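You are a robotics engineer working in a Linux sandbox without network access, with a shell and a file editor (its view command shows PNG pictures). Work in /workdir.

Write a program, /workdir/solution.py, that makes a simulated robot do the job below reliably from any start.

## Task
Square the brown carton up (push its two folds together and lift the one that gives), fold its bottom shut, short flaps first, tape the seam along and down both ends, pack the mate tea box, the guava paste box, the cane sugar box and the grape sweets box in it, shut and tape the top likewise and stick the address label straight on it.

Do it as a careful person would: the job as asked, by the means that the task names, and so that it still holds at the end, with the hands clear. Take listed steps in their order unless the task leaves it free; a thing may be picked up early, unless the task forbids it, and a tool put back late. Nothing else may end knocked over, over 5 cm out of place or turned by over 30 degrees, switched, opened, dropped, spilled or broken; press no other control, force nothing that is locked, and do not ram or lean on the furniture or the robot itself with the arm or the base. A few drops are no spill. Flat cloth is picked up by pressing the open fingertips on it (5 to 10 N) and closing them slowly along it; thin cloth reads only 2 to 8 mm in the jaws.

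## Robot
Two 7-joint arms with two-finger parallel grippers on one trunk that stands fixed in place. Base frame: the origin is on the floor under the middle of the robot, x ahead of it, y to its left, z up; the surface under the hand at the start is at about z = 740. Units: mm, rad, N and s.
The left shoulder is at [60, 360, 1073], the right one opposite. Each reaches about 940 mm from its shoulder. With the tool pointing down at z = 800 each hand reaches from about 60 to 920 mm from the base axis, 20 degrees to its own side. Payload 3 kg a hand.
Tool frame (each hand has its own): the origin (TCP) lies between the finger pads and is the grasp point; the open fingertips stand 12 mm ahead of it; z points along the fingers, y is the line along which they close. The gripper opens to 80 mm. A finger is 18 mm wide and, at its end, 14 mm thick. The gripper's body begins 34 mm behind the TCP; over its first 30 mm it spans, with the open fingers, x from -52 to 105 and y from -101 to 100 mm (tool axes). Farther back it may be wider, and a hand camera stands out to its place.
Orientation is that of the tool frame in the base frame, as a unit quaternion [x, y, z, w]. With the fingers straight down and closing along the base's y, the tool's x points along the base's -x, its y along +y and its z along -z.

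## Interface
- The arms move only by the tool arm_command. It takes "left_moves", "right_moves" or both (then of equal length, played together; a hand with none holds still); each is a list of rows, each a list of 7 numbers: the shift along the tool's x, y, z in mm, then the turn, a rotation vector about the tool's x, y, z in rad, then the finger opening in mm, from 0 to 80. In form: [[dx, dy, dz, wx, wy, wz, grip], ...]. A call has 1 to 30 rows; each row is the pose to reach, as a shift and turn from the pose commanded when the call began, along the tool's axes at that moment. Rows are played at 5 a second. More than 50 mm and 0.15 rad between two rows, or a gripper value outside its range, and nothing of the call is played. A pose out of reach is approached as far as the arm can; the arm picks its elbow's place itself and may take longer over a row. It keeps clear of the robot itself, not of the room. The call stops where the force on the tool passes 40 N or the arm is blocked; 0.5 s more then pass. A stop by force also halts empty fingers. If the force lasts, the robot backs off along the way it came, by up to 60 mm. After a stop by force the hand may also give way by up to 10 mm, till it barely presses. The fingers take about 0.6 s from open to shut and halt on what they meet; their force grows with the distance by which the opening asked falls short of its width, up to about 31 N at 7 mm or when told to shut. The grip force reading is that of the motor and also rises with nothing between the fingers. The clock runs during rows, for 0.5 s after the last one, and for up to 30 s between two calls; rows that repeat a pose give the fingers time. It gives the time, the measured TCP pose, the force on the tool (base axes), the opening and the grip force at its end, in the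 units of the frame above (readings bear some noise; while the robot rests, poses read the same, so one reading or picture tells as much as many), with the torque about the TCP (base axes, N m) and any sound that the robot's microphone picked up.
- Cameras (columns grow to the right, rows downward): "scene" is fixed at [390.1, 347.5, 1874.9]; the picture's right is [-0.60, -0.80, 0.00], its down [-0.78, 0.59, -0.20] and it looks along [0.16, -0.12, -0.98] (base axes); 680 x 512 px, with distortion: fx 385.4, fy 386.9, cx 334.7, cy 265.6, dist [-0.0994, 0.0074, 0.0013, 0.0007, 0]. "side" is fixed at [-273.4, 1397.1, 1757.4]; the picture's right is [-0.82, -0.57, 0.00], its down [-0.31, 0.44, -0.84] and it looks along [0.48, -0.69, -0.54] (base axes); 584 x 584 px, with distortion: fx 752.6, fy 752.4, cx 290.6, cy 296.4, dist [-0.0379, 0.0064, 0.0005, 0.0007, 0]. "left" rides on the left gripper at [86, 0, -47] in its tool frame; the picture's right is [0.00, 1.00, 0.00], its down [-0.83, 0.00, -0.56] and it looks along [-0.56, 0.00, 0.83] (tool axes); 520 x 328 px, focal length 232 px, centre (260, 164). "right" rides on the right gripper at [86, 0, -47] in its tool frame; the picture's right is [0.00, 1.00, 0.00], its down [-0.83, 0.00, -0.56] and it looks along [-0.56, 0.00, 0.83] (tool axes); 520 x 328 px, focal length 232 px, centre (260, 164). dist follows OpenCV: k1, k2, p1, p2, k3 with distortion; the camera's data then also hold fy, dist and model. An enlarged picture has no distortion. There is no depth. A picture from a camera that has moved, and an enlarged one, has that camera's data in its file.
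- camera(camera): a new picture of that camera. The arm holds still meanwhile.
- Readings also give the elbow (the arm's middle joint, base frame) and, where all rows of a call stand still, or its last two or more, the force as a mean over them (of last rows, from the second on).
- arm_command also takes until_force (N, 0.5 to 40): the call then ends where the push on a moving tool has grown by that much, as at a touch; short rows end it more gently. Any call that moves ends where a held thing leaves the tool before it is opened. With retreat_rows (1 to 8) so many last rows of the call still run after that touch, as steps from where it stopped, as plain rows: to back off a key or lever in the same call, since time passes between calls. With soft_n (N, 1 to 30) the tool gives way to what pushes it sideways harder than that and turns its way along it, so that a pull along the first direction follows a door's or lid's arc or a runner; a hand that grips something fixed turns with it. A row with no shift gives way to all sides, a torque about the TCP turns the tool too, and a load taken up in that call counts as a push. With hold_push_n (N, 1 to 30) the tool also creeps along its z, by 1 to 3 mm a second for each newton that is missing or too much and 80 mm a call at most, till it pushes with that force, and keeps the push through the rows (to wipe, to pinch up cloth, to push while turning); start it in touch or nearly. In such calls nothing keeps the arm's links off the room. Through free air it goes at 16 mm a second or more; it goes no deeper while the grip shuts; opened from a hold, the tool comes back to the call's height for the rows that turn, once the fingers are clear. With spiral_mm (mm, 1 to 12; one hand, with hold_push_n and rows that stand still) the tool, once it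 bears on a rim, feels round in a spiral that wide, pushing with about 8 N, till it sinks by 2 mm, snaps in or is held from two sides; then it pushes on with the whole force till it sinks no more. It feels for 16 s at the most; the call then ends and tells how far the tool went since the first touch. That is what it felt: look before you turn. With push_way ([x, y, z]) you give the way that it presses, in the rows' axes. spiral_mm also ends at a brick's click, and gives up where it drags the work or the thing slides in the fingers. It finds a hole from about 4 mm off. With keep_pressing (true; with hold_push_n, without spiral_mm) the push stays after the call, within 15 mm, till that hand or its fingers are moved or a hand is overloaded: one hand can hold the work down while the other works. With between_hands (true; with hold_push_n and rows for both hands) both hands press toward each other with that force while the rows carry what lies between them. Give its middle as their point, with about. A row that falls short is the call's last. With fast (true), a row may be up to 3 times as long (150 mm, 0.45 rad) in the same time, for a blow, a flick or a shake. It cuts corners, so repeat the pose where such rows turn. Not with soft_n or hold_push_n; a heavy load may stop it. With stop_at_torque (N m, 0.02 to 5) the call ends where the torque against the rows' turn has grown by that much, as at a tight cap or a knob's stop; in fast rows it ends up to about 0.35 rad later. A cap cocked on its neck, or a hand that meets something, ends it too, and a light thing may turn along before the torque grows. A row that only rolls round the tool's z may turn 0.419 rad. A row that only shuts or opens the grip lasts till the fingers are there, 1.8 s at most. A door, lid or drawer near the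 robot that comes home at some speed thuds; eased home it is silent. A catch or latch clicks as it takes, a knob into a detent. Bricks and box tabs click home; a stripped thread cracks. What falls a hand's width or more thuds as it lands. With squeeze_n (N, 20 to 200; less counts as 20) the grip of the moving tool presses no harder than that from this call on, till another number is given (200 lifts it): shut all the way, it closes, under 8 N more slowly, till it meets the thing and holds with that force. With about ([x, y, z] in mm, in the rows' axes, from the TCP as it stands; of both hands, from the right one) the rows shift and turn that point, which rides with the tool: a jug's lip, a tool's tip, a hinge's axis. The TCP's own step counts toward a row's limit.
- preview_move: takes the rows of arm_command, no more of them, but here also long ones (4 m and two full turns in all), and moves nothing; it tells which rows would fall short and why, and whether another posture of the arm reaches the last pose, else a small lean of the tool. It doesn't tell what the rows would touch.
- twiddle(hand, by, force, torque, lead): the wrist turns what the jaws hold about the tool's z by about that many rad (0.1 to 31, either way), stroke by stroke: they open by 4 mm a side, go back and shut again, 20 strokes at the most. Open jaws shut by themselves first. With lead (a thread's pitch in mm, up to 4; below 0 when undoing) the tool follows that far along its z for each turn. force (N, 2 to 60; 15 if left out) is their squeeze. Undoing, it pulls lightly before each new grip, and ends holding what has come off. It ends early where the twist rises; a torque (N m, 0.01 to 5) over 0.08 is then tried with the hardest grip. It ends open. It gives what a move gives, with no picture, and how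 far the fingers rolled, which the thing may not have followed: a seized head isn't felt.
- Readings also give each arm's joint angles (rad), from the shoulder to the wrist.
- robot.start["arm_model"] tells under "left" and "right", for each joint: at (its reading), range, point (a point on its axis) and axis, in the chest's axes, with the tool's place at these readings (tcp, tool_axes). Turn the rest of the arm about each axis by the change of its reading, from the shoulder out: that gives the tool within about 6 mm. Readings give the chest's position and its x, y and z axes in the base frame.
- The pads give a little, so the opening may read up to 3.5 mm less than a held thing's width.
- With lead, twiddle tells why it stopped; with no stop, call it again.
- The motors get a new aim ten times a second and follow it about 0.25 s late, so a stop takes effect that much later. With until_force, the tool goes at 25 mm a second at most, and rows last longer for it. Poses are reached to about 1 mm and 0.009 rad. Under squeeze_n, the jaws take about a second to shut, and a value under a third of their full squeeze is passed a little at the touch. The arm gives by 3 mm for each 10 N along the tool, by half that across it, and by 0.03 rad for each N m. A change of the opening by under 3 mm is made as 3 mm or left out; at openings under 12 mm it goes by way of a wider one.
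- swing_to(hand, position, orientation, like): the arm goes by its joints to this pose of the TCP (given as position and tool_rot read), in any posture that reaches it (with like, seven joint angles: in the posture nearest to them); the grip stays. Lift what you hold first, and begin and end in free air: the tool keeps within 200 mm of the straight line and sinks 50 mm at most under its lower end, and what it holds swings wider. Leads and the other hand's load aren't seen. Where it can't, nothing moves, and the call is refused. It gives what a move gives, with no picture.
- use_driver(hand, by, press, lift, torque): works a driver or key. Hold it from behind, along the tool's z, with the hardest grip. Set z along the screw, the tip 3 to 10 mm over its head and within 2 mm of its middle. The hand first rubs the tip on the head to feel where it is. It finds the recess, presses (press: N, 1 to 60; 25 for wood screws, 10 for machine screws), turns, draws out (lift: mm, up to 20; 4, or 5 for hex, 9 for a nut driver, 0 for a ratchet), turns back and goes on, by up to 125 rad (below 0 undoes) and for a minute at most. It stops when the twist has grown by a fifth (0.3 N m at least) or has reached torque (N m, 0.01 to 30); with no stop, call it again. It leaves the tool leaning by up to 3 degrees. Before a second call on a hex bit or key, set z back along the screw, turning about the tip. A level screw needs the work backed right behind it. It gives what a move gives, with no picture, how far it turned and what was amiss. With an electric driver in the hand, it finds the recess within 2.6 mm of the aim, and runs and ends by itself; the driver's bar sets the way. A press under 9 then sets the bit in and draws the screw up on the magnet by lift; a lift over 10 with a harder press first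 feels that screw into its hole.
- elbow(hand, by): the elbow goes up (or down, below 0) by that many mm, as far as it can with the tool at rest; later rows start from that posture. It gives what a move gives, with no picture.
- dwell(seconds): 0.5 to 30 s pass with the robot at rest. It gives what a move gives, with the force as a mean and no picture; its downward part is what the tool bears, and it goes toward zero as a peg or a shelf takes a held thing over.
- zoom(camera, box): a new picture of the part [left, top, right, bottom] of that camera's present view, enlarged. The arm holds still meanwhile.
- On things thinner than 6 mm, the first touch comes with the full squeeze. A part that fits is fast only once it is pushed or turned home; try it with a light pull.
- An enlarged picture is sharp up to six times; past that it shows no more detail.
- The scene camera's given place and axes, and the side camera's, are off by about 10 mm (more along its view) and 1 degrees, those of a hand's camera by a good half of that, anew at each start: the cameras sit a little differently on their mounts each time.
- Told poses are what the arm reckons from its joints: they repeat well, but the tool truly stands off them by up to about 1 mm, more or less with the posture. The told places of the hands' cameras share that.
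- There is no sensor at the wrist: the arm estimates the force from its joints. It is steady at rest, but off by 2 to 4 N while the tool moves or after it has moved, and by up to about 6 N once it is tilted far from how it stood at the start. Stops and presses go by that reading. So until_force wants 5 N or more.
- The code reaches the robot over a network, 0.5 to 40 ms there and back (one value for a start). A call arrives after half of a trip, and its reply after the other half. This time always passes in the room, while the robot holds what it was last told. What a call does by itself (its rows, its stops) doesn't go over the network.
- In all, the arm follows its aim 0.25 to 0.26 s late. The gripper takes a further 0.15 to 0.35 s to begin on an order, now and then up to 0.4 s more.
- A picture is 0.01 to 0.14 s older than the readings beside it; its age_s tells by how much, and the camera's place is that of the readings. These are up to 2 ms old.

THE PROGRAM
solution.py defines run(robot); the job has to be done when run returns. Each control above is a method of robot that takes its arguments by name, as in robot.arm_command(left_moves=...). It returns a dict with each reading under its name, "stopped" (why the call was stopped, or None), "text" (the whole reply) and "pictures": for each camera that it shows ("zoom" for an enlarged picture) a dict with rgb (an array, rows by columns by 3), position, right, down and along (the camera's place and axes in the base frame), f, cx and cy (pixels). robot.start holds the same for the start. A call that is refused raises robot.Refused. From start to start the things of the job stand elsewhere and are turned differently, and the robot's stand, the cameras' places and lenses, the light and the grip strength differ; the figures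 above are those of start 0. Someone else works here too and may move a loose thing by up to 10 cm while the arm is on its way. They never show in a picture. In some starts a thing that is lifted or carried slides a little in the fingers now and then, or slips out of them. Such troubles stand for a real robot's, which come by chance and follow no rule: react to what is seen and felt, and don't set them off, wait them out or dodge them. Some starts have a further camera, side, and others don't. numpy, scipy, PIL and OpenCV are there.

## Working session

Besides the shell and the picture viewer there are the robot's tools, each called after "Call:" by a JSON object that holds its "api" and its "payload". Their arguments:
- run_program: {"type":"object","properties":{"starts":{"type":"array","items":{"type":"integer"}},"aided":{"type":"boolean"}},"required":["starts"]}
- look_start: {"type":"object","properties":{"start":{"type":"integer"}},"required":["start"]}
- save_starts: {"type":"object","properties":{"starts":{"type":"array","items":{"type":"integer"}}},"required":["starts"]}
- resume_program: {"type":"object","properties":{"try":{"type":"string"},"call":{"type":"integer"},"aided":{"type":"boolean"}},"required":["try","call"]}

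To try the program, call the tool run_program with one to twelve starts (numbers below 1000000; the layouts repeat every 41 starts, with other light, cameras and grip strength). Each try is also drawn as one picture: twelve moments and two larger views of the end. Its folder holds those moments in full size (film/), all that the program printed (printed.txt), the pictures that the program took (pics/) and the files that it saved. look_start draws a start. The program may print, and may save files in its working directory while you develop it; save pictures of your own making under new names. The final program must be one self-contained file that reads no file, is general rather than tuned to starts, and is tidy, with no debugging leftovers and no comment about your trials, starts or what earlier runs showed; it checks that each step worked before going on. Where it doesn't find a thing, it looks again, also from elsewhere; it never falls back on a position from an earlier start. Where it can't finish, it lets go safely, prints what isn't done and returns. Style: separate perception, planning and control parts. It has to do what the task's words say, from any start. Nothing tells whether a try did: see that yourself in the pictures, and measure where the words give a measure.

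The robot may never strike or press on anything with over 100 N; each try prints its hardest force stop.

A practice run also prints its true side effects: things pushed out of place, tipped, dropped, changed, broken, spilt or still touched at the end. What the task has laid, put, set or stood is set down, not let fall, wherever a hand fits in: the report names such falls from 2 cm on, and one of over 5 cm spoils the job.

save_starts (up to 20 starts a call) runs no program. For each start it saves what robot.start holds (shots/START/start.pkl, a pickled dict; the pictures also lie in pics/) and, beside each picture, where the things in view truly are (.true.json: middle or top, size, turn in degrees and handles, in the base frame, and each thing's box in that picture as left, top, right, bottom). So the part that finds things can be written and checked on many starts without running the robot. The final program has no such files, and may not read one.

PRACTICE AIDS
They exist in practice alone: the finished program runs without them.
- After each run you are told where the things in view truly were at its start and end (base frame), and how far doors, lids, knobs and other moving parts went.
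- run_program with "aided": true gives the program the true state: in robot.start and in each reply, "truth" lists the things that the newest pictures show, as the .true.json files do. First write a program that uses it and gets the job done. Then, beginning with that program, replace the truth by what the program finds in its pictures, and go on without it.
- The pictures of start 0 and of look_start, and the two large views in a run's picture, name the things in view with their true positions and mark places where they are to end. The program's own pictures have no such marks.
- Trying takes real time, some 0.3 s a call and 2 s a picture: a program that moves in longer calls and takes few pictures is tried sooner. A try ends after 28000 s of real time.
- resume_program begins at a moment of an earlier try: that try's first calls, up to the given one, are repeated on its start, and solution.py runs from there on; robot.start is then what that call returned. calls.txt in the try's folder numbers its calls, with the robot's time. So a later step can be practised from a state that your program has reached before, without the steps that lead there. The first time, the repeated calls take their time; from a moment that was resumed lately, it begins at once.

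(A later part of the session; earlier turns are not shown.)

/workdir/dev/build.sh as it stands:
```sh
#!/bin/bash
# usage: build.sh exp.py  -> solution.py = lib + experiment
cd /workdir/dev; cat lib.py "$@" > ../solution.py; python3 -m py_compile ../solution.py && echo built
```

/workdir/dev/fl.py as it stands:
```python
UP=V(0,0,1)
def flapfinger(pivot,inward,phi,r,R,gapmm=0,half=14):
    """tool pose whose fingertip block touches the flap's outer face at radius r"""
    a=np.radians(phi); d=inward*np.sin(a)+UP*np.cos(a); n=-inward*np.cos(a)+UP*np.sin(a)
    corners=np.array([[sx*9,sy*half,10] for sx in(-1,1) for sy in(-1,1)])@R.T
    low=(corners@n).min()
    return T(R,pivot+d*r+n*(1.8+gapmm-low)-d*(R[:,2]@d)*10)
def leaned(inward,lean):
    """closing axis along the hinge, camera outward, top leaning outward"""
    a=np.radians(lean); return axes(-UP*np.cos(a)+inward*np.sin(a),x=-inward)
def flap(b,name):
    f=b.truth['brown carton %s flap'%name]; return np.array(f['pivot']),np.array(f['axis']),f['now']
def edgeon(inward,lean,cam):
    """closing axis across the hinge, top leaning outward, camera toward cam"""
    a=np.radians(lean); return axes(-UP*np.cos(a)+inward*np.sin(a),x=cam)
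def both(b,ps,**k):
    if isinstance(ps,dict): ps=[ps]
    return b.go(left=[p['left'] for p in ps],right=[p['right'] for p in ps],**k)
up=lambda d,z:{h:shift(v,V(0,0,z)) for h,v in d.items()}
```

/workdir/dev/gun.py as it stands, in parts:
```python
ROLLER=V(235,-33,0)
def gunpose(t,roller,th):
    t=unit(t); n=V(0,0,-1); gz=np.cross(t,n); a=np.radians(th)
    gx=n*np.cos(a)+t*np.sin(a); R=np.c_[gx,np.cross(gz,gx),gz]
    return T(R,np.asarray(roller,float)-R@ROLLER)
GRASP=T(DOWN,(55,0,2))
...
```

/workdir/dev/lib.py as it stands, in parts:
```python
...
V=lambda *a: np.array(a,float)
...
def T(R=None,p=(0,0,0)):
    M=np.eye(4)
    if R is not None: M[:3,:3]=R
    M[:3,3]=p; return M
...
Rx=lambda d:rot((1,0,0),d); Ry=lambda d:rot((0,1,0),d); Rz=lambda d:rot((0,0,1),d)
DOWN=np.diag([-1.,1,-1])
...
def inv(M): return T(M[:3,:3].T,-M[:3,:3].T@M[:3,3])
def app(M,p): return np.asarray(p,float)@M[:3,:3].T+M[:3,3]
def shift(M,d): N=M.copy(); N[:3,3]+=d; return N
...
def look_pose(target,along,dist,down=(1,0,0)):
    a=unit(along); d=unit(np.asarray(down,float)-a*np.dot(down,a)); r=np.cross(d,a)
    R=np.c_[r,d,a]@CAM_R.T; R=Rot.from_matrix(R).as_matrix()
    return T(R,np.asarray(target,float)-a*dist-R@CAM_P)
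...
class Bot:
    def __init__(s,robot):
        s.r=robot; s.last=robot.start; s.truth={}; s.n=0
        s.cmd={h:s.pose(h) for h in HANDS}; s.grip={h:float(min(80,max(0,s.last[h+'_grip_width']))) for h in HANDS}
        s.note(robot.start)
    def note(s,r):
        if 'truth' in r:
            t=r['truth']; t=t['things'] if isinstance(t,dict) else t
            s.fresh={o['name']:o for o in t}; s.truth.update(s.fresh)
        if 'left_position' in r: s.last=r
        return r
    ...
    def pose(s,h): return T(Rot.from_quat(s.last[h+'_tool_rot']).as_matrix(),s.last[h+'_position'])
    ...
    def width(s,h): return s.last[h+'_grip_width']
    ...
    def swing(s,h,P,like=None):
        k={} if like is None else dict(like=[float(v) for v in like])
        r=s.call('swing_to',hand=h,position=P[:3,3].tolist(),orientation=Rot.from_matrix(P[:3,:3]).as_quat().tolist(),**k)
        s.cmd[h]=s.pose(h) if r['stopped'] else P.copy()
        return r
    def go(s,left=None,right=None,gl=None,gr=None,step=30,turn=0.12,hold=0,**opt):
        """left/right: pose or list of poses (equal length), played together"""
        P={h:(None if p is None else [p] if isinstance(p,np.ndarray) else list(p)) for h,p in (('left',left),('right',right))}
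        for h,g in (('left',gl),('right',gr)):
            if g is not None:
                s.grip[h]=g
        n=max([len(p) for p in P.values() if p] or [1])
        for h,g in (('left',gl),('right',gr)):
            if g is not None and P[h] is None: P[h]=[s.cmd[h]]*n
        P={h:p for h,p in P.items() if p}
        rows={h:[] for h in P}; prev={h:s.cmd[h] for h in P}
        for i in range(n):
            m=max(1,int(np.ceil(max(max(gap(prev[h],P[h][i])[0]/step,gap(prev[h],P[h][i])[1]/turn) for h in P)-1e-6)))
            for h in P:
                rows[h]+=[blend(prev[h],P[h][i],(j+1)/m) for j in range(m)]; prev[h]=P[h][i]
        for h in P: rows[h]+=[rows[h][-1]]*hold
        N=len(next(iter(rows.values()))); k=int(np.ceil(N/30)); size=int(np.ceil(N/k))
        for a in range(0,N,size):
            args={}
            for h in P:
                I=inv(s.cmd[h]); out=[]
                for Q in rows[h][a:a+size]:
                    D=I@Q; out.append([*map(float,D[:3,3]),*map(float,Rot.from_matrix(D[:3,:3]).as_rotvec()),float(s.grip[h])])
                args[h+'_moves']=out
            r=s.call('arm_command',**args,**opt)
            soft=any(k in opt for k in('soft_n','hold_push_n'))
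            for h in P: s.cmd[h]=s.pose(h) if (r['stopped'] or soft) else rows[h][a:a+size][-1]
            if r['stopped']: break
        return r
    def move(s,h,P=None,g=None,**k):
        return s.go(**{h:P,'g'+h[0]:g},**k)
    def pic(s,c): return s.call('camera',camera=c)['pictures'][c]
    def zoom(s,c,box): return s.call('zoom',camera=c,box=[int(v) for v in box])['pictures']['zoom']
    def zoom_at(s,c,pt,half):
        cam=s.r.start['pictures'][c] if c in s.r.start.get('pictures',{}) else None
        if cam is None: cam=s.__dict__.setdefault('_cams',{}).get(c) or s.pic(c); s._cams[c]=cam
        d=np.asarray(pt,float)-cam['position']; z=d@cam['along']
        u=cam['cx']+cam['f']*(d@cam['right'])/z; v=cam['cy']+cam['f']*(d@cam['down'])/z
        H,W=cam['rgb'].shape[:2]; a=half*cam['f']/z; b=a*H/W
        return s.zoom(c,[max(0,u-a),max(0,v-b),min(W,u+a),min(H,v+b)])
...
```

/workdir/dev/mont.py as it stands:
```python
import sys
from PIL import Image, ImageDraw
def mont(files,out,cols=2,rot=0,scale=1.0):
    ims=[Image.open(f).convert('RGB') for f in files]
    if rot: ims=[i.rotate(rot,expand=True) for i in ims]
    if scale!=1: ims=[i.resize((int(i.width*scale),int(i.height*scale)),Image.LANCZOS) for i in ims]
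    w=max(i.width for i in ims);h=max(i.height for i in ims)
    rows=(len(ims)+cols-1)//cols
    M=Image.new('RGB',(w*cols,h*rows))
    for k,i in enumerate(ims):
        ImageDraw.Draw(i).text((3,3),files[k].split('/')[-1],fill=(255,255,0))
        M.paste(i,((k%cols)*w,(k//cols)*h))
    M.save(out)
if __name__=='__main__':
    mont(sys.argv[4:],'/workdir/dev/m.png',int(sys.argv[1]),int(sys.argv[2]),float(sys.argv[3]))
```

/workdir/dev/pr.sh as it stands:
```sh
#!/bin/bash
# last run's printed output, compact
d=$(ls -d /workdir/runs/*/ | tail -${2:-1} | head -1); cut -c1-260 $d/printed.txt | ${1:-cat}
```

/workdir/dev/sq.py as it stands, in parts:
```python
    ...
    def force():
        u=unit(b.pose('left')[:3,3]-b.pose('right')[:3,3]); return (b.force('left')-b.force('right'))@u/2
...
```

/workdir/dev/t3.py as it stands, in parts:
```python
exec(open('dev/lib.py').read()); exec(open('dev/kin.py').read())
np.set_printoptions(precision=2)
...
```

Call:
{"api": "resume_program", "payload": {"try": "runs/028_start0", "call": 130, "aided": true}}

```text
start 0: the program ran to its end; ended at 248 s after 33 calls; force stops 0; side effects: parcel back bottom is still touched; parcel front bottom is still touched; parcel gun is still touched; picture: runs/029_start0/film.png
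truly, at the start (base frame, mm): brown carton middle [575.0, 155.0, 742.0], turned -90.0 degrees; mate tea box middle [506.0, 385.0, 759.0], turned -136.0 degrees; brown carton inside top [520.0, 155.0, 818.0], turned -90.0 degrees; guava paste box middle [439.0, 528.0, 757.0], turned 87.0 degrees; cane sugar box middle [619.0, 355.0, 755.0], turned -63.0 degrees; grape sweets box middle [719.0, 391.0, 756.0], turned 103.0 degrees; address label middle [565.0, -370.0, 815.0], turned -90.0 degrees; brown carton back top flap middle [674.0, 5.0, 751.0], turned to 0.0 degrees (shut 90.0, open 0.0); brown carton back wall middle [575.0, 5.0, 751.0], turned to 178.0 degrees (shut 90.0, open 0.0); red tape gun middle [614.0, -218.0, 769.0], turned 5.0 degrees; brown carton back bottom flap middle [476.0, 5.0, 751.0], turned to 0.0 degrees (shut 90.0, open 0.0); brown carton front top flap middle [674.0, 155.0, 742.0], turned to 0.0 degrees (shut 90.0, open 0.0); brown carton left top flap middle [670.0, 190.0, 748.0], turned to 0.0 degrees (shut 90.0, open 0.0); brown carton left bottom flap middle [480.0, 190.0, 748.0], turned to 0.0 degrees (shut 90.0, open 0.0); table football ball middle [557.0, 554.0, 763.0], turned -176.0 degrees; brown carton left wall middle [575.0, 190.0, 748.0], turned to 2.0 degrees (shut 90.0, open 0.0)
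truly, at the end (base frame, mm): brown carton middle [522.0, 59.0, 877.0], turned -90.0 degrees; mate tea box middle [505.0, 386.0, 759.0], turned -136.0 degrees; guava paste box middle [439.0, 528.0, 757.0], turned 87.0 degrees; cane sugar box middle [619.0, 355.0, 755.0], turned -63.0 degrees; grape sweets box middle [719.0, 391.0, 756.0], turned 103.0 degrees; address label middle [565.0, -370.0, 815.0], turned -90.0 degrees; brown carton left bottom flap middle [597.0, 132.0, 934.0], turned to 89.7 degrees (shut 90.0, open 0.0); red tape gun middle [597.0, -112.0, 1060.0], turned -106.0 degrees; brown carton back bottom flap middle [637.0, 57.0, 938.0], turned to 89.1 degrees (shut 90.0, open 0.0); brown carton front bottom flap middle [560.0, 59.0, 938.0], turned to 90.0 degrees (shut 90.0, open 0.0); brown carton left wall middle [598.0, 170.0, 876.0], turned to 88.8 degrees (shut 90.0, open 0.0); brown carton back wall middle [675.0, 57.0, 877.0], turned to 91.2 degrees (shut 90.0, open 0.0); brown carton right bottom flap middle [600.0, -16.0, 934.0], turned to 89.7 degrees (shut 90.0, open 0.0); brown carton left top flap middle [598.0, 169.0, 781.0], turned to 0.0 degrees (shut 90.0, open 0.0); brown carton right wall middle [599.0, -54.0, 877.0], turned to 88.8 degrees (shut 90.0, open 0.0); brown carton front top flap middle [523.0, 58.0, 778.0], turned to 1.5 degrees (shut 90.0, open 0.0)
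truly, parts that move: brown carton back top flap turns from 90 (shut) to 0 (open) degrees: 0 at the start, 0 to 1.9 on the way, 1.3 at the end; brown carton back wall turns from 90 (shut) to 0 (open) degrees: 178 at the start, 91 to 178 on the way, 91.2 at the end; brown carton back bottom flap turns from 90 (shut) to 0 (open) degrees: 0 at the start, -0.2 to 89.2 on the way, 89.1 at the end; brown carton front top flap turns from 90 (shut) to 0 (open) degrees: 0 at the start, 0 to 2.1 on the way, 1.5 at the end; brown carton left top flap turns from 90 (shut) to 0 (open) degrees: 0 at the start, 0 to 0 on the way, 0 at the end; brown carton left bottom flap turns from 90 (shut) to 0 (open) degrees: 0 at the start, 0 to 89.7 on the way, 89.7 at the end; brown carton left wall turns from 90 (shut) to 0 (open) degrees: 2 at the start, 2 to 89 on the way, 88.8 at the end; brown carton right bottom flap turns from 90 (shut) to 0 (open) degrees: 88.9 at the start, 86.2 to 89.7 on the way, 89.7 at the end
0, 876.0] yaw -90.0 tilt 90 bb=89.2 bw=91.1 fb=90.0 lb=89.7 lt=0.0 lw=88.9 rb=89.7 rw=88.9
   gun  [597.0, -158.0, 1000.0] 90.0 90 [[597.0, -169.0, 1094.0]] M [-0.8, -0.03, -0.1] gf 31.4 in hand [53.9 -0.8  1. ] [-38.8  18.4   1.3]
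#21 900 t=238 l p=[599.9 121.7 952.9] F=[0.1 1.6 9.9] w=71.0 | r p=[ 596.  -154.3 1057.5] F=[-1.4 -2.8 -8. ] w=22.4  
    carton [521.0, 58.0, 876.0] yaw -90.0 tilt 90 bb=89.2 bw=91.1 fb=90.0 lb=89.7 lt=0.0 lw=88.9 rb=89.7 rw=88.9
#22 915 t=240 l p=[599.9 121.8 952.9] F=[0.6 1.5 9.5] w=71.0 | r p=[ 595.5 -154.3 1072.1] F=[-0.9 -2.5 -5.4] w=22.4  
    carton [521.0, 58.0, 876.0] yaw -90.0 tilt 90 bb=89.2 bw=91.1 fb=90.0 lb=89.7 lt=0.0 lw=88.9 rb=89.7 rw=88.9
#23 930 t=241 l p=[599.9 121.8 952.9] F=[ 0.1  1.5 10.2] w=71.0 | r p=[ 595.7 -154.3 1087. ] F=[ 0.5 -3.  -6.5] w=22.4  
    carton [521.0, 58.0, 876.0] yaw -90.0 tilt 90 bb=89.2 bw=91.1 fb=90.0 lb=89.7 lt=0.0 lw=88.9 rb=89.7 rw=88.9
#26 30 t=242 l p=[599.9 121.8 952.9] F=[ 0.2  1.6 10.2] w=71.0 | r p=[ 596.  -155.  1097.7] F=[ 0.8 -0.8 -5.4] w=22.4  
    carton [521.0, 58.0, 876.0] yaw -90.0 tilt 90 bb=89.2 bw=91.1 fb=90.0 lb=89.7 lt=0.0 lw=88.9 rb=89.7 rw=88.9
#27 60 t=243 l p=[599.9 121.8 952.9] F=[ 0.1  1.6 10.3] w=71.0 | r p=[ 595.7 -153.6 1100.8] F=[-1.1 -3.7 -4.5] w=22.4  ['heard: rip']
    carton [521.0, 58.0, 876.0] yaw -90.0 tilt 90 bb=89.2 bw=91.1 fb=90.0 lb=89.7 lt=0.0 lw=88.9 rb=89.7 rw=88.9
#28 90 t=244 l p=[600.  121.9 952.9] F=[ 0.5  2.1 10. ] w=71.0 | r p=[ 596.  -151.8 1101.8] F=[-1.1 -6.8 -1.8] w=22.4  
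    carton [521.0, 58.0, 876.0] yaw -90.0 tilt 90 bb=89.1 bw=91.1 fb=90.0 lb=89.7 lt=0.0 lw=88.9 rb=89.7 rw=88.9
#29 20 t=246 l p=[600.1 122.6 953.3] F=[-0.2  3.5 10.4] w=71.0 | r p=[ 596.2 -131.2 1102.2] F=[ 0.4 -6.2 -4.9] w=24.7  
    carton [521.0, 58.0, 877.0] yaw -90.0 tilt 90 bb=89.1 bw=91.1 fb=90.0 lb=89.7 lt=0.0 lw=88.9 rb=89.7 rw=88.9
#30 40 t=247 l p=[600.2 122.7 953.3] F=[-0.2  3.7 10.3] w=71.1 | r p=[ 596.5 -112.4 1103.2] F=[-0.4 -5.7 -3.3] w=27.0  
    carton [521.0, 58.0, 877.0] yaw -90.0 tilt 90 bb=89.1 bw=91.1 fb=90.0 lb=89.7 lt=0.0 lw=88.9 rb=89.7 rw=88.9
#31 60 t=248 l p=[600.3 123.  953.3] F=[-0.1  4.5 10.4] w=71.1 | r p=[ 596.5  -92.4 1102.8] F=[ 0.  -9.4 -3.9] w=29.6  ['heard: rip']
    carton [522.0, 59.0, 877.0] yaw -90.0 tilt 90 bb=89.1 bw=91.2 fb=90.0 lb=89.7 lt=0.0 lw=88.8 rb=89.7 rw=88.8
   gun  [597.0, -112.0, 1060.0] -106.0 89 [[598.0, -90.0, 1153.0]] M [-1.34, -0.02, 0.06] gf 30.6 in hand [ 47.2 -17.4   1.4] [-34.9  31.6   0.7]
```

```bash
cd /workdir; dev/pr.sh | cut -c1-190 | head -48; python3 dev/mont.py 3 0 0.8 $(ls runs/029_start0/pics/*.png | tail -3)
```

```text
    carton [521.0, 58.0, 876.0] yaw -90.0 tilt 90 bb=41.8 bt=1.6 bw=91.2 fb=42.2 ft=1.3 lb=87.4 lw=88.8 rb=87.3 rw=88.8
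#1  t=204 l p=[ 660.3   55.3 1070.6] F=[-0.7  1.5  1.3] w=40.0 | r p=[ 498.7   55.3 1064.3] F=[ 1.1 -0.2 -1. ] w=40.0  
#2  t=207 l p=[ 598.8  122.3 1058.7] F=[ 0.8  0.4 -2. ] w=72.0 | r p=[ 560.4 -241.3 1050.8] F=[ 1.   0.1 -0.4] w=40.0  
    carton [521.0, 58.0, 876.0] yaw -90.0 tilt 90 bb=41.8 bw=91.2 fb=42.2 lb=87.4 lt=0.0 lw=88.8 rb=87.3 rw=88.8
    carton [521.0, 58.0, 876.0] yaw -90.0 tilt 90 bb=41.8 bt=1.6 bw=91.2 fb=42.2 lb=87.4 lt=0.0 lw=88.8 rb=87.3 rw=88.8
#4  t=210 l p=[600.  121.8 961.4] F=[-1.2  0.6 10. ] w=71.4 | r p=[ 560.  -241.  1050.9] F=[ 0.7 -1.1 -2. ] w=40.0  
    carton [521.0, 58.0, 876.0] yaw -90.0 tilt 90 bb=76.6 bt=1.3 bw=91.0 fb=79.0 lb=89.2 lt=0.0 lw=89.0 rb=89.1 rw=89.0
#5  t=212 l p=[600.2 121.8 954. ] F=[ 0.1  0.4 12.7] w=70.6 | r p=[ 560.  -241.  1050.9] F=[ 0.6 -1.1 -2.1] w=40.0  
    carton [521.0, 58.0, 876.0] yaw -90.0 tilt 90 bb=87.3 bt=1.3 bw=91.0 fb=88.8 lb=89.6 lt=0.0 lw=88.9 rb=89.6 rw=89.0
#9  t=217 l p=[599.7 121.6 952.9] F=[-0.1  0.4 10.7] w=70.9 | r p=[ 576.8 -239.3  771.6] F=[ 1.1 -0.2 -1.1] w=50.1  
#10  t=219 l p=[599.6 121.6 952.9] F=[ 0.4  0.1 10.1] w=70.9 | r p=[ 577.  -237.8  775. ] F=[-0.4  0.8  4.6] w=23.3  
   gun  [615.0, -218.0, 772.0] 5.0 7 [[523.0, -243.0, 773.0]] M [0.49, 0.19, 0.14] gf 31.3 in hand [54.3  0.1  1.9] [-39.6  16.6  -0.2]
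#11  t=221 l p=[599.8 121.6 952.9] F=[ 0.   0.7 10.6] w=70.9 | r p=[ 576.9 -239.3  811.5] F=[ 0.2 -1.5 -6.2] w=22.0  
   gun  [614.0, -219.0, 807.0] 5.0 12 [[523.0, -245.0, 811.0]] M [0.11, 0.22, -0.03] gf 30.8 in hand [54.2 -0.6  1.1] [-38.8  17.4   0.5]
#12  t=223 l p=[599.8 121.6 952.9] F=[ 0.1  0.6 10.4] w=70.9 | r p=[ 576.2 -238.8 1021.9] F=[ 2.2  0.5 -7.5] w=22.0  
   gun  [614.0, -219.0, 1018.0] 5.0 12 [[522.0, -244.0, 1021.0]] M [-0.09, 0.43, 0.04] gf 30.9 in hand [54.4 -0.2  0.8] [-39.4  16.8   0.5]
#14  t=229 l p=[599.8 121.6 952.9] F=[-0.2  1.3 10.6] w=71.0 | r p=[ 596.1 -235.6 1117.3] F=[ 1.   1.5 -5.8] w=22.0  
   gun  [597.0, -239.0, 1075.0] 90.0 90 [[597.0, -254.0, 1169.0]] M [0.16, -0.15, 0.04] gf 30.6 in hand [54.9 -0.4  0.8] [-38.6  17.6   1.1]
[ 0.3 -0.2 -0.   2.6 -2.7  0.8  0. ]
#15  t=230 l p=[599.8 121.6 952.9] F=[-0.4  1.1 10.5] w=71.0 | r p=[ 595.7 -185.7 1043. ] F=[ 0.3  0.2 -4.6] w=22.0  
   gun  [597.0, -189.0, 1000.0] 91.0 90 [[597.0, -204.0, 1094.0]] M [0.19, 0.03, 0.17] gf 30.9 in hand [54.2 -0.3  1.1] [-39.3  17.8   1.4]
#17 14 t=233 l p=[599.8 121.6 952.9] F=[ 0.   1.3 10.4] w=71.0 | r p=[ 596.  -163.3 1042.6] F=[ 1.5  0.1 -5.4] w=22.0  
    carton [521.0, 58.0, 876.0] yaw -90.0 tilt 90 bb=89.2 bw=91.1 fb=90.0 lb=89.7 lt=0.0 lw=88.9 rb=89.7 rw=88.9
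#18 10 t=234 l p=[599.8 121.6 952.9] F=[-0.1  1.4 10.3] w=71.0 | r p=[ 595.7 -160.1 1042.9] F=[-0.3 -3.6 -3.3] w=22.0  
    carton [521.0, 58.0, 876.0] yaw -90.0 tilt 90 bb=89.2 bw=91.1 fb=90.0 lb=89.7 lt=0.0 lw=88.9 rb=89.7 rw=88.9
#19 6 t=236 l p=[599.8 121.7 952.9] F=[ 0.1  1.4 10.3] w=71.0 | r p=[ 596.3 -157.3 1042.1] F=[-0.2 -4.5 -5.6] w=22.1  ['heard: rip']
    carton [521.0, 58.0, 876.0] yaw -90.0 tilt 90 bb=89.2 bw=91.1 fb=90.0 lb=89.7 lt=0.0 lw=88.9 rb=89.7 rw=88.9
#20 2 t=237 l p=[599.9 121.7 952.9] F=[ 0.   1.5 10.3] w=71.0 | r p=[ 595.9 -152.8 1042.6] F=[ 1.6 -6.1 -3.6] w=22.4  
    carton [521.0, 58.0, 876.0] yaw -90.0 tilt 90 bb=89.2 bw=91.1 fb=90.0 lb=89.7 lt=0.0 lw=88.9 rb=89.7 rw=88.9
   gun  [597.0, -158.0, 1000.0] 90.0 90 [[597.0, -169.0, 1094.0]] M [-0.8, -0.03, -0.1] gf 31.4 in hand [53.9 -0.8  1. ] [-38.8  18.4   1.3]
#21 900 t=238 l p=[599.9 121.7 952.9] F=[0.1 1.6 9.9] w=71.0 | r p=[ 596.  -154.3 1057.5] F=[-1.4 -2.8 -8. ] w=22.4  
    carton [521.0, 58.0, 876.0] yaw -90.0 tilt 90 bb=89.2 bw=91.1 fb=90.0 lb=89.7 lt=0.0 lw=88.9 rb=89.7 rw=88.9
#22 915 t=240 l p=[599.9 121.8 952.9] F=[0.6 1.5 9.5] w=71.0 | r p=[ 595.5 -154.3 1072.1] F=[-0.9 -2.5 -5.4] w=22.4  
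    carton [521.0, 58.0, 876.0] yaw -90.0 tilt 90 bb=89.2 bw=91.1 fb=90.0 lb=89.7 lt=0.0 lw=88.9 rb=89.7 rw=88.9
#23 930 t=241 l p=[599.9 121.8 952.9] F=[ 0.1  1.5 10.2] w=71.0 | r p=[ 595.7 -154.3 1087. ] F=[ 0.5 -3.  -6.5] w=22.4  
    carton [521.0, 58.0, 876.0] yaw -90.0 tilt 90 bb=89.2 bw=91.1 fb=90.0 lb=89.7 lt=0.0 lw=88.9 rb=89.7 rw=88.9
#26 30 t=242 l p=[599.9 121.8 952.9] F=[ 0.2  1.6 10.2] w=71.0 | r p=[ 596.  -155.  1097.7] F=[ 0.8 -0.8 -5.4] w=22.4  
    carton [521.0, 58.0, 876.0] yaw -90.0 tilt 90 bb=89.2 bw=91.1 fb=90.0 lb=89.7 lt=0.0 lw=88.9 rb=89.7 rw=88.9
#27 60 t=243 l p=[599.9 121.8 952.9] F=[ 0.1  1.6 10.3] w=71.0 | r p=[ 595.7 -153.6 1100.8] F=[-1.1 -3.7 -4.5] w=22.4  ['heard: rip']
    carton [521.0, 58.0, 876.0] yaw -90.0 tilt 90 bb=89.2 bw=91.1 fb=90.0 lb=89.7 lt=0.0 lw=88.9 rb=89.7 rw=88.9
#28 90 t=244 l p=[600.  121.9 952.9] F=[ 0.5  2.1 10. ] w=71.0 | r p=[ 596.  -151.8 1101.8] F=[-1.1 -6.8 -1.8] w=22.4  
    carton [521.0, 58.0, 876.0] yaw -90.0 tilt 90 bb=89.1 bw=91.1 fb=90.0 lb=89.7 lt=0.0 lw=88.9 rb=89.7 rw=88.9
#29 20 t=246 l p=[600.1 122.6 953.3] F=[-0.2  3.5 10.4] w=71.0 | r p=[ 596.2 -131.2 1102.2] F=[ 0.4 -6.2 -4.9] w=24.7  
    carton [521.0, 58.0, 877.0] yaw -90.0 tilt 90 bb=89.1 bw=91.1 fb=90.0 lb=89.7 lt=0.0 lw=88.9 rb=89.7 rw=88.9
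#30 40 t=247 l p=[600.2 122.7 953.3] F=[-0.2  3.7 10.3] w=71.1 | r p=[ 596.5 -112.4 1103.2] F=[-0.4 -5.7 -3.3] w=27.0  
    carton [521.0, 58.0, 877.0] yaw -90.0 tilt 90 bb=89.1 bw=91.1 fb=90.0 lb=89.7 lt=0.0 lw=88.9 rb=89.7 rw=88.9
#31 60 t=248 l p=[600.3 123.  953.3] F=[-0.1  4.5 10.4] w=71.1 | r p=[ 596.5  -92.4 1102.8] F=[ 0.  -9.4 -3.9] w=29.6  ['heard: rip']
    carton [522.0, 59.0, 877.0] yaw -90.0 tilt 90 bb=89.1 bw=91.2 fb=90.0 lb=89.7 lt=0.0 lw=88.8 rb=89.7 rw=88.8
```

View /workdir/dev/m.png

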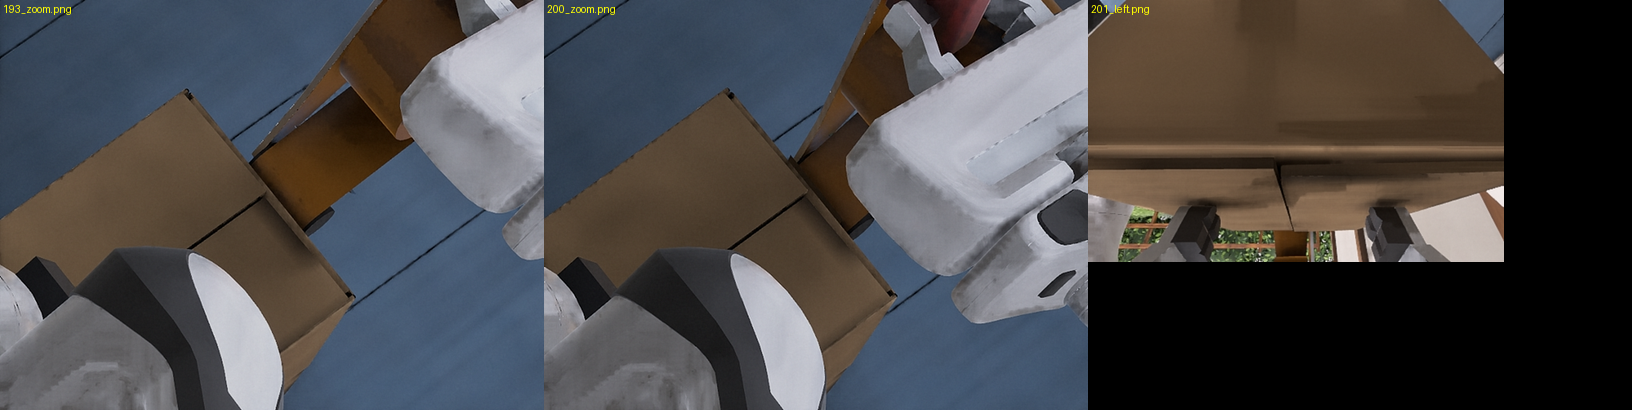

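```bash
cd /workdir
sed -n '150,156p' runs/029_start0/calls.txt | tr '\n' ';'
cat >> dev/gun.py <<'E'
def brief(b,tag=''):
    r=b.last; t=b.truth; c=t['brown carton']; G=b.pose('right')@inv(GRASP)
    fl=' '.join('%s=%.0f'%(k.split()[2][0]+k.split()[3][0],v['now']) for k,v in sorted(t.items()) if 'flap' in k and abs(v['now'])>5)
    heard=[l for l in r['text'].split('\n') if l.startswith('heard')]
    print('#%d %s roller%s F%s M%.2f w%.1f | L F%s | %s y%.0f t%.0f %s'%(b.n,tag,app(G,ROLLER),b.force('right'),r['right_moment'][0],b.width('right'),b.force('left'),c['centre'],c['yaw'],c['tilt'],fl),r['stopped'] or '',*heard)
E
cat > dev/e1.py <<'E'
def run(robot):
    b=Bot(robot); b.grip['right']=0; b.grip['left']=72; b.pic('side'); b.pic('scene')
    X,Y,TOP=598,57,939
    t=V(0,1,0)
    H=lambda y,z,th: gunpose(t,(X,y,z),th)@GRASP
    W=Y-113.6
    b.move('right',[H(W-12,935,20),H(W-12,950,20),H(W-6,956,20),H(W+5,956,20)],step=4,hold=1); brief(b,'over')
    b.move('right',H(W+10,951,15),step=4,hold=1); brief(b,'down')
    b.move('right',H(W+15,949,15),step=4,hold=1); brief(b,'down')
    b.move('right',H(W+45,949,15),step=7,hold=1); brief(b,45)
    b.move('right',H(W+75,949,15),step=7,hold=1); brief(b,75)
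    b.zoom_at('scene',(X,Y-100,930),150)
    b.move('left',shift(b.cmd['left'],V(0,0,70)),step=10); brief(b,'let go')
    b.move('left',look_pose((X,Y,900),(0.1,-1,-.6),430,down=(0,0,1))); b.pic('left')
    b.move('left',shift(b.cmd['left'],V(0,130,60)))
    for y,th in((110,5),(150,-10),(190,-25),(220,-40)):
        b.move('right',H(W+y,949,th),step=7,hold=1); brief(b,y)
    b.zoom_at('scene',(X,Y,930),170); b.zoom_at('side',(X,Y,930),170)
E
dev/build.sh fl.py gun.py e1.py
```

```text
150 236.9 s arm_command;151 238.4 s arm_command;152 239.7 s arm_command;153 241.1 s arm_command;154 241.1 s camera;155 241.1 s zoom;156 242.4 s arm_command;built
```

Call:
{"api": "resume_program", "payload": {"try": "runs/029_start0", "call": 153, "aided": true}}

```text
start 0: the program ran to its end; ended at 269 s after 20 calls; force stops 0; side effects: parcel gun is still touched; picture: runs/030_start0/film.png
truly, at the start (base frame, mm): brown carton middle [575.0, 155.0, 742.0], turned -90.0 degrees; mate tea box middle [506.0, 385.0, 759.0], turned -136.0 degrees; brown carton inside top [520.0, 155.0, 818.0], turned -90.0 degrees; guava paste box middle [439.0, 528.0, 757.0], turned 87.0 degrees; cane sugar box middle [619.0, 355.0, 755.0], turned -63.0 degrees; grape sweets box middle [719.0, 391.0, 756.0], turned 103.0 degrees; address label middle [565.0, -370.0, 815.0], turned -90.0 degrees; brown carton back top flap middle [674.0, 5.0, 751.0], turned to 0.0 degrees (shut 90.0, open 0.0); brown carton back wall middle [575.0, 5.0, 751.0], turned to 178.0 degrees (shut 90.0, open 0.0); red tape gun middle [614.0, -218.0, 769.0], turned 5.0 degrees; brown carton back bottom flap middle [476.0, 5.0, 751.0], turned to 0.0 degrees (shut 90.0, open 0.0); brown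 carton front top flap middle [674.0, 155.0, 742.0], turned to 0.0 degrees (shut 90.0, open 0.0); brown carton left top flap middle [670.0, 190.0, 748.0], turned to 0.0 degrees (shut 90.0, open 0.0); brown carton left bottom flap middle [480.0, 190.0, 748.0], turned to 0.0 degrees (shut 90.0, open 0.0); table football ball middle [557.0, 554.0, 763.0], turned -176.0 degrees; brown carton left wall middle [575.0, 190.0, 748.0], turned to 2.0 degrees (shut 90.0, open 0.0)
truly, at the end (base frame, mm): brown carton middle [522.0, 58.0, 876.0], turned -90.0 degrees; mate tea box middle [505.0, 386.0, 759.0], turned -136.0 degrees; brown carton inside top [599.0, 58.0, 931.0], turned -90.0 degrees; guava paste box middle [439.0, 528.0, 757.0], turned 87.0 degrees; cane sugar box middle [619.0, 355.0, 755.0], turned -63.0 degrees; grape sweets box middle [719.0, 391.0, 756.0], turned 103.0 degrees; address label middle [565.0, -370.0, 815.0], turned -90.0 degrees; red tape gun middle [597.0, 217.0, 1095.0], turned -90.0 degrees; brown carton left bottom flap middle [598.0, 130.0, 933.0], turned to 89.6 degrees (shut 90.0, open 0.0); brown carton left wall middle [599.0, 169.0, 876.0], turned to 88.9 degrees (shut 90.0, open 0.0); brown carton front bottom flap middle [560.0, 58.0, 938.0], turned to 88.4 degrees (shut 90.0, open 0.0); brown carton back bottom flap middle [637.0, 55.0, 938.0], turned to 88.2 degrees (shut 90.0, open 0.0); brown carton back wall middle [676.0, 56.0, 876.0], turned to 91.1 degrees (shut 90.0, open 0.0); brown carton right bottom flap middle [600.0, -17.0, 933.0], turned to 89.6 degrees (shut 90.0, open 0.0); brown carton left top flap middle [599.0, 169.0, 782.0], turned to 0.0 degrees (shut 90.0, open 0.0); brown carton front top flap middle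 [522.0, 58.0, 778.0], turned to 0.8 degrees (shut 90.0, open 0.0)
truly, parts that move: brown carton back top flap turns from 90 (shut) to 0 (open) degrees: 0 at the start, 0 to 2 on the way, 2 at the end; brown carton back wall turns from 90 (shut) to 0 (open) degrees: 178 at the start, 91 to 178 on the way, 91.1 at the end; brown carton back bottom flap turns from 90 (shut) to 0 (open) degrees: 0 at the start, 0 to 89.6 on the way, 88.2 at the end; brown carton front top flap turns from 90 (shut) to 0 (open) degrees: 0 at the start, 0 to 1.7 on the way, 0.8 at the end; brown carton left top flap turns from 90 (shut) to 0 (open) degrees: 0 at the start, 0 to 0 on the way, 0 at the end; brown carton left bottom flap turns from 90 (shut) to 0 (open) degrees: 0 at the start, 0 to 89.9 on the way, 89.6 at the end; brown carton left wall turns from 90 (shut) to 0 (open) degrees: 2 at the start, 2 to 89 on the way, 88.9 at the end; brown carton front bottom flap turns from 90 (shut) to 0 (open) degrees: 42.2 at the start, 42.2 to 90.2 on the way, 88.4 at the end
#3 over roller[599.2 -48.2 958. ] F[-1.   0.3 -4.9] M0.11 w22.0 | L F[ 0.1  1.3 10.4] | [521.0, 58.0, 876.0] y-90 t90 bb=89 fb=90 lb=90 rb=90 
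#4 down roller[598.8 -42.3 953.5] F[ 0.8  1.1 -4.8] M0.03 w22.0 | L F[ 0.2  1.2 10.4] | [521.0, 58.0, 876.0] y-90 t90 bb=89 fb=90 lb=90 rb=90 
#5 down roller[599.5 -37.  952.9] F[ 1.5 -0.5 -3.7] M0.23 w22.0 | L F[ 0.4  1.4 10.1] | [521.0, 58.0, 876.0] y-90 t90 bb=89 fb=90 lb=90 rb=90 
#6 45 roller[598.7  -7.4 952.8] F[ 0.3 -0.1 -5. ] M0.14 w22.0 | L F[ 0.4  1.3 10.2] | [521.0, 58.0, 876.0] y-90 t90 bb=90 fb=90 lb=90 rb=90 
#7 75 roller[598.7  22.2 953.2] F[ 0.2  0.  -4.8] M0.22 w22.0 | L F[0.6 1.2 9.9] | [521.0, 58.0, 876.0] y-90 t90 bb=89 fb=90 lb=90 rb=90 
#10 let go roller[599.   24.7 954.6] F[-1.7 -0.5 -1.4] M0.42 w22.0 | L F[-0.1  0.3 -1.9] | [520.0, 58.0, 876.0] y-90 t90 bb=88 fb=88 lb=90 rb=90  heard: snap, rip
#14 110 roller[598.5  58.4 954.3] F[-0.7 -0.9 -1. ] M0.43 w22.0 | L F[ 1.5 -0.2 -1.3] | [521.0, 58.0, 876.0] y-90 t90 bb=88 fb=88 lb=90 rb=90  heard: rip, rip
#15 150 roller[598.2  98.4 954.4] F[ 0.7 -1.3 -1.3] M0.27 w22.0 | L F[ 0.8 -0.6 -1.7] | [522.0, 58.0, 876.0] y-90 t90 bb=88 fb=88 lb=90 rb=90  heard: rip, rip
#16 190 roller[599.2 138.2 954.2] F[ 0.1 -0.3 -4.6] M0.14 w22.0 | L F[ 0.5 -1.  -1.5] | [522.0, 58.0, 876.0] y-90 t90 bb=88 fb=88 lb=90 rb=90  heard: rip
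#17 220 roller[599.2 168.9 953.5] F[ 0.1  0.4 -4.5] M0.36 w22.0 | L F[ 0.4 -0.7 -1.7] | [522.0, 58.0, 876.0] y-90 t90 bb=88 fb=88 lb=90 rb=90  heard: rip
```

```bash
cd /workdir; python3 dev/mont.py 4 0 0.8 $(ls $(ls -d runs/*/ | tail -1)pics/*.png | grep -E 'zoom|left' | tail -4)
```

```text
(no output)
```

View /workdir/dev/m.png

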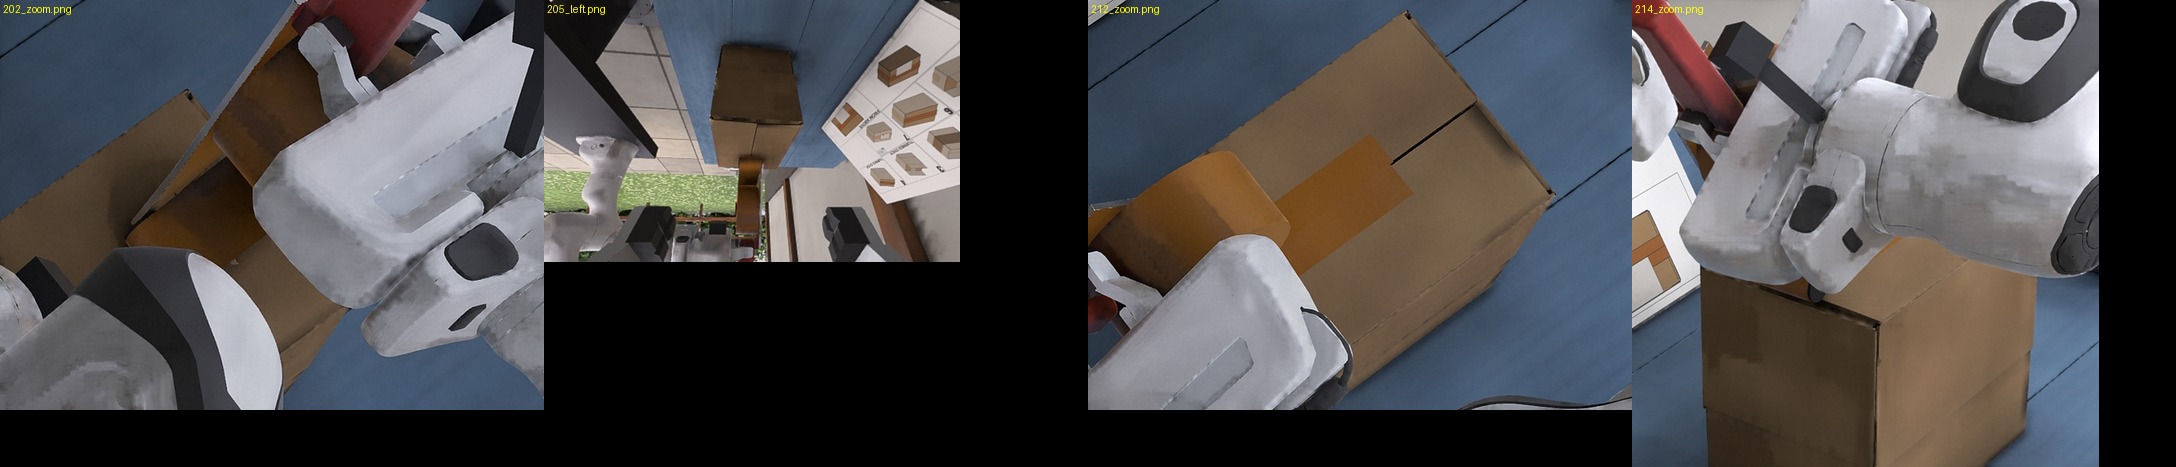

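```bash
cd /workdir
python3 - <<'E'
s=open('dev/lib.py').read()
s=s.replace("""        s.note(robot.start)
""","""        s.note(robot.start); s.log=dict(globals().get('STATES',{}))
        st=s.log.get('%.1f'%s.last['clock'])
        if st: s.cmd={h:np.array(v) for h,v in st[0].items()}; s.grip=dict(st[1]); print('state restored')
    def keep(s):
        s.log['%.1f'%s.last['clock']]=[{h:v.round(5).tolist() for h,v in s.cmd.items()},dict(s.grip)]; json.dump(s.log,open('state.json','w'))
""")
s=s.replace("""else P.copy()
        return r""","""else P.copy()
        s.keep(); return r""")
s=s.replace("""            if r['stopped']: break
        return r""","""            s.keep()
            if r['stopped']: break
        return r""")
open('dev/lib.py','w').write(s)
E
cat > dev/build.sh <<'E'
#!/bin/bash
# usage: [R=030] build.sh exp.py  -> solution.py = lib + experiment (+ commanded poses of run R, for resuming)
cd /workdir/dev; cat lib.py "$@" > ../solution.py
if [ -n "$R" ]; then f=$(find ../runs/${R}_* -name state.json | head -1); echo "STATES=json.loads('''$(cat $f)''')" >> ../solution.py; fi
python3 -m py_compile ../solution.py && echo built
E
tail -5 runs/030_start0/calls.txt | tr '\n' ';'
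cat > dev/e1.py <<'E'
def run(robot):
    b=Bot(robot); b.grip['right']=0; b.grip['left']=72; b.pic('side'); b.pic('scene')
    X,Y,TOP=598,57,939
    t=V(0,1,0)
    H=lambda y,z,th: gunpose(t,(X,y,z),th)@GRASP
    b.cmd['right']=H(Y-113.6+220,949,-40)
    E=Y+114
    z=lambda: b.zoom_at('side',(X,E,900),130)
    b.move('right',[H(E-3,949,-50),H(E+4,948,-55),H(E+8,943,-55),H(E+9,935,-55)],step=4,hold=1); brief(b,'round')
    b.move('right',H(E+8,920,-55),step=4,hold=1); brief(b,920)
    b.move('right',H(E+7,900,-55),step=4,hold=1); brief(b,900); z()
    b.move('right',H(E+7,880,-55),step=4,hold=1); brief(b,880); z()
    for th in(-45,-35,-25):
        b.move('right',H(E+8+(th+55)*.25,880,th),step=4,turn=.05,hold=1); brief(b,th)
    z()
    b.move('right',H(E+60,870,-25),step=8,hold=1); brief(b,'away'); z()
E
dev/build.sh fl.py gun.py e1.py
```

```text
169 265.7 s arm_command;170 268.7 s arm_command;171 268.8 s zoom;172 268.8 s camera;173 268.8 s zoom;built
```

Call:
{"api": "resume_program", "payload": {"try": "runs/030_start0", "call": 170, "aided": true}}

```text
start 0: the program ran to its end; ended at 288 s after 15 calls; force stops 0; side effects: parcel gun is still touched; picture: runs/031_start0/film.png
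truly, at the start (base frame, mm): brown carton middle [575.0, 155.0, 742.0], turned -90.0 degrees; mate tea box middle [506.0, 385.0, 759.0], turned -136.0 degrees; brown carton inside top [520.0, 155.0, 818.0], turned -90.0 degrees; guava paste box middle [439.0, 528.0, 757.0], turned 87.0 degrees; cane sugar box middle [619.0, 355.0, 755.0], turned -63.0 degrees; grape sweets box middle [719.0, 391.0, 756.0], turned 103.0 degrees; address label middle [565.0, -370.0, 815.0], turned -90.0 degrees; brown carton back top flap middle [674.0, 5.0, 751.0], turned to 0.0 degrees (shut 90.0, open 0.0); brown carton back wall middle [575.0, 5.0, 751.0], turned to 178.0 degrees (shut 90.0, open 0.0); red tape gun middle [614.0, -218.0, 769.0], turned 5.0 degrees; brown carton back bottom flap middle [476.0, 5.0, 751.0], turned to 0.0 degrees (shut 90.0, open 0.0); brown carton front top flap middle [674.0, 155.0, 742.0], turned to 0.0 degrees (shut 90.0, open 0.0); brown carton left top flap middle [670.0, 190.0, 748.0], turned to 0.0 degrees (shut 90.0, open 0.0); brown carton left bottom flap middle [480.0, 190.0, 748.0], turned to 0.0 degrees (shut 90.0, open 0.0); table football ball middle [557.0, 554.0, 763.0], turned -176.0 degrees; brown carton left wall middle [575.0, 190.0, 748.0], turned to 2.0 degrees (shut 90.0, open 0.0)
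truly, at the end (base frame, mm): brown carton middle [518.0, 31.0, 876.0], turned -91.0 degrees; mate tea box middle [505.0, 386.0, 759.0], turned -136.0 degrees; brown carton inside top [595.0, 30.0, 931.0], turned -91.0 degrees; guava paste box middle [439.0, 528.0, 757.0], turned 87.0 degrees; cane sugar box middle [619.0, 355.0, 755.0], turned -63.0 degrees; grape sweets box middle [719.0, 391.0, 756.0], turned 103.0 degrees; address label middle [565.0, -370.0, 815.0], turned -90.0 degrees; red tape gun middle [597.0, 247.0, 1024.0], turned -91.0 degrees; brown carton left bottom flap middle [595.0, 103.0, 933.0], turned to 89.6 degrees (shut 90.0, open 0.0); brown carton left wall middle [596.0, 141.0, 876.0], turned to 88.9 degrees (shut 90.0, open 0.0); brown carton front bottom flap middle [556.0, 31.0, 938.0], turned to 88.4 degrees (shut 90.0, open 0.0); brown carton back bottom flap middle [634.0, 27.0, 938.0], turned to 88.2 degrees (shut 90.0, open 0.0); brown carton left top flap middle [596.0, 141.0, 782.0], turned to 0.0 degrees (shut 90.0, open 0.0); brown carton right bottom flap middle [595.0, -45.0, 933.0], turned to 89.6 degrees (shut 90.0, open 0.0); brown carton front top flap middle [519.0, 31.0, 778.0], turned to 1.2 degrees (shut 90.0, open 0.0); brown carton back top flap middle [671.0, 27.0, 778.0], turned to 0.7 degrees (shut 90.0, open 0.0)
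truly, parts that move: brown carton back top flap turns from 90 (shut) to 0 (open) degrees: 0 at the start, 0 to 0.7 on the way, 0.7 at the end; brown carton back wall turns from 90 (shut) to 0 (open) degrees: 178 at the start, 91.1 to 178 on the way, 91.1 at the end; brown carton back bottom flap turns from 90 (shut) to 0 (open) degrees: 0 at the start, 0 to 89.6 on the way, 88.2 at the end; brown carton front top flap turns from 90 (shut) to 0 (open) degrees: 0 at the start, 0 to 2.2 on the way, 1.2 at the end; brown carton left top flap turns from 90 (shut) to 0 (open) degrees: 0 at the start, 0 to 0 on the way, 0 at the end; brown carton left bottom flap turns from 90 (shut) to 0 (open) degrees: 0 at the start, 0 to 89.9 on the way, 89.6 at the end; brown carton left wall turns from 90 (shut) to 0 (open) degrees: 2 at the start, 2 to 88.9 on the way, 88.9 at the end; brown carton front bottom flap turns from 90 (shut) to 0 (open) degrees: 90 at the start, 88.3 to 90.2 on the way, 88.4 at the end
#3 round roller[598.  184.6 941.2] F[-0.1  1.  -5.2] M0.60 w22.0 | L F[ 0.5 -0.7 -1.9] | [522.0, 58.0, 876.0] y-90 t90 bb=88 fb=88 lb=90 rb=90 
#4 920 roller[597.8 182.1 930.9] F[-0.8  3.3  3. ] M-0.28 w22.0 | L F[ 0.8 -0.8 -1.9] | [522.0, 56.0, 876.0] y-90 t90 bb=88 fb=88 lb=90 rb=90  heard: rip
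#5 900 roller[598.8 180.5 916.6] F[-1.1  2.8  5.2] M-0.71 w23.5 | L F[ 0.7 -0.5 -1.9] | [520.0, 45.0, 876.0] y-90 t90 bb=88 fb=88 lb=90 rb=90 
#8 880 roller[598.2 179.8 897.3] F[0.4 5.7 7.4] M-1.02 w25.9 | L F[ 0.6 -0.6 -2. ] | [518.0, 34.0, 876.0] y-91 t90 bb=88 fb=88 lb=90 rb=90 
#10 -45 roller[598.7 186.7 886.5] F[ 0.  0. -7.] M0.37 w23.3 | L F[ 0.3 -0.4 -1.8] | [518.0, 31.0, 876.0] y-91 t90 bb=88 fb=88 lb=90 rb=90 
#11 -35 roller[598.4 188.9 887. ] F[ 0.2  1.  -7.3] M0.52 w22.4 | L F[ 0.3 -0.2 -1.9] | [518.0, 31.0, 876.0] y-91 t90 bb=88 fb=88 lb=90 rb=90 
#12 -25 roller[599.8 191.1 887. ] F[-0.5  1.9 -7. ] M0.25 w22.1 | L F[ 0.  -0.6 -1.9] | [518.0, 31.0, 876.0] y-91 t90 bb=88 fb=88 lb=90 rb=90 
#14 away roller[599.6 237.  877.5] F[-0.6 -0.1 -6.6] M0.20 w22.1 | L F[-0.1 -0.7 -2.1] | [518.0, 31.0, 876.0] y-91 t90 bb=88 fb=88 lb=90 rb=90  heard: snap
```

```bash
cd /workdir; python3 dev/mont.py 4 0 0.7 $(ls $(ls -d runs/*/ | tail -1)pics/*.png | grep -E 'zoom|left' | tail -4)
```

```text
(no output)
```

View /workdir/dev/m.png

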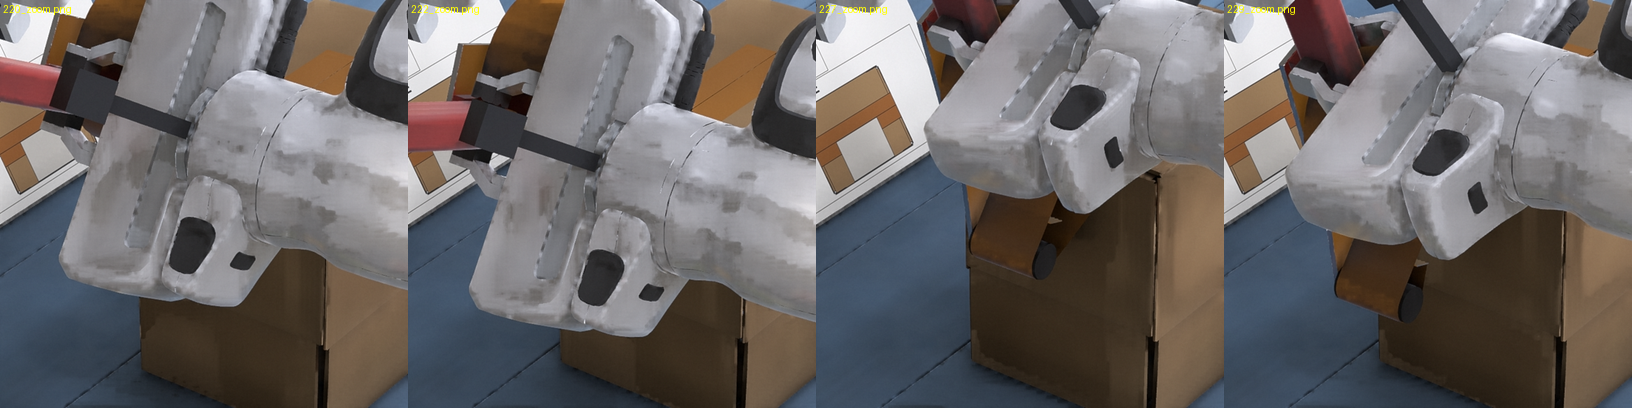

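```bash
cd /workdir; tail -1 runs/031_start0/calls.txt
cat > dev/e1.py <<'E'
def run(robot):
    b=Bot(robot)
    X,Y,TOP=596,30,939
    t=V(0,1,0)
    H=lambda y,z,th: gunpose(t,(X,y,z),th)@GRASP
    b.move('right',[H(240,1020,-25),H(-100,1020,-10),H(-330,1020,0)],step=45)
    b.zoom_at('side',(X,Y+80,880),150)
    b.move('left',[T(DOWN,(560,250,1100)),T(Rz(80)@DOWN,(580,-130,1050))],step=45); b.pic('left')
    b.zoom('left',[130,60,390,224])
E
R=031 dev/build.sh fl.py gun.py e1.py
```

```text
185 287.7 s zoom
built
```

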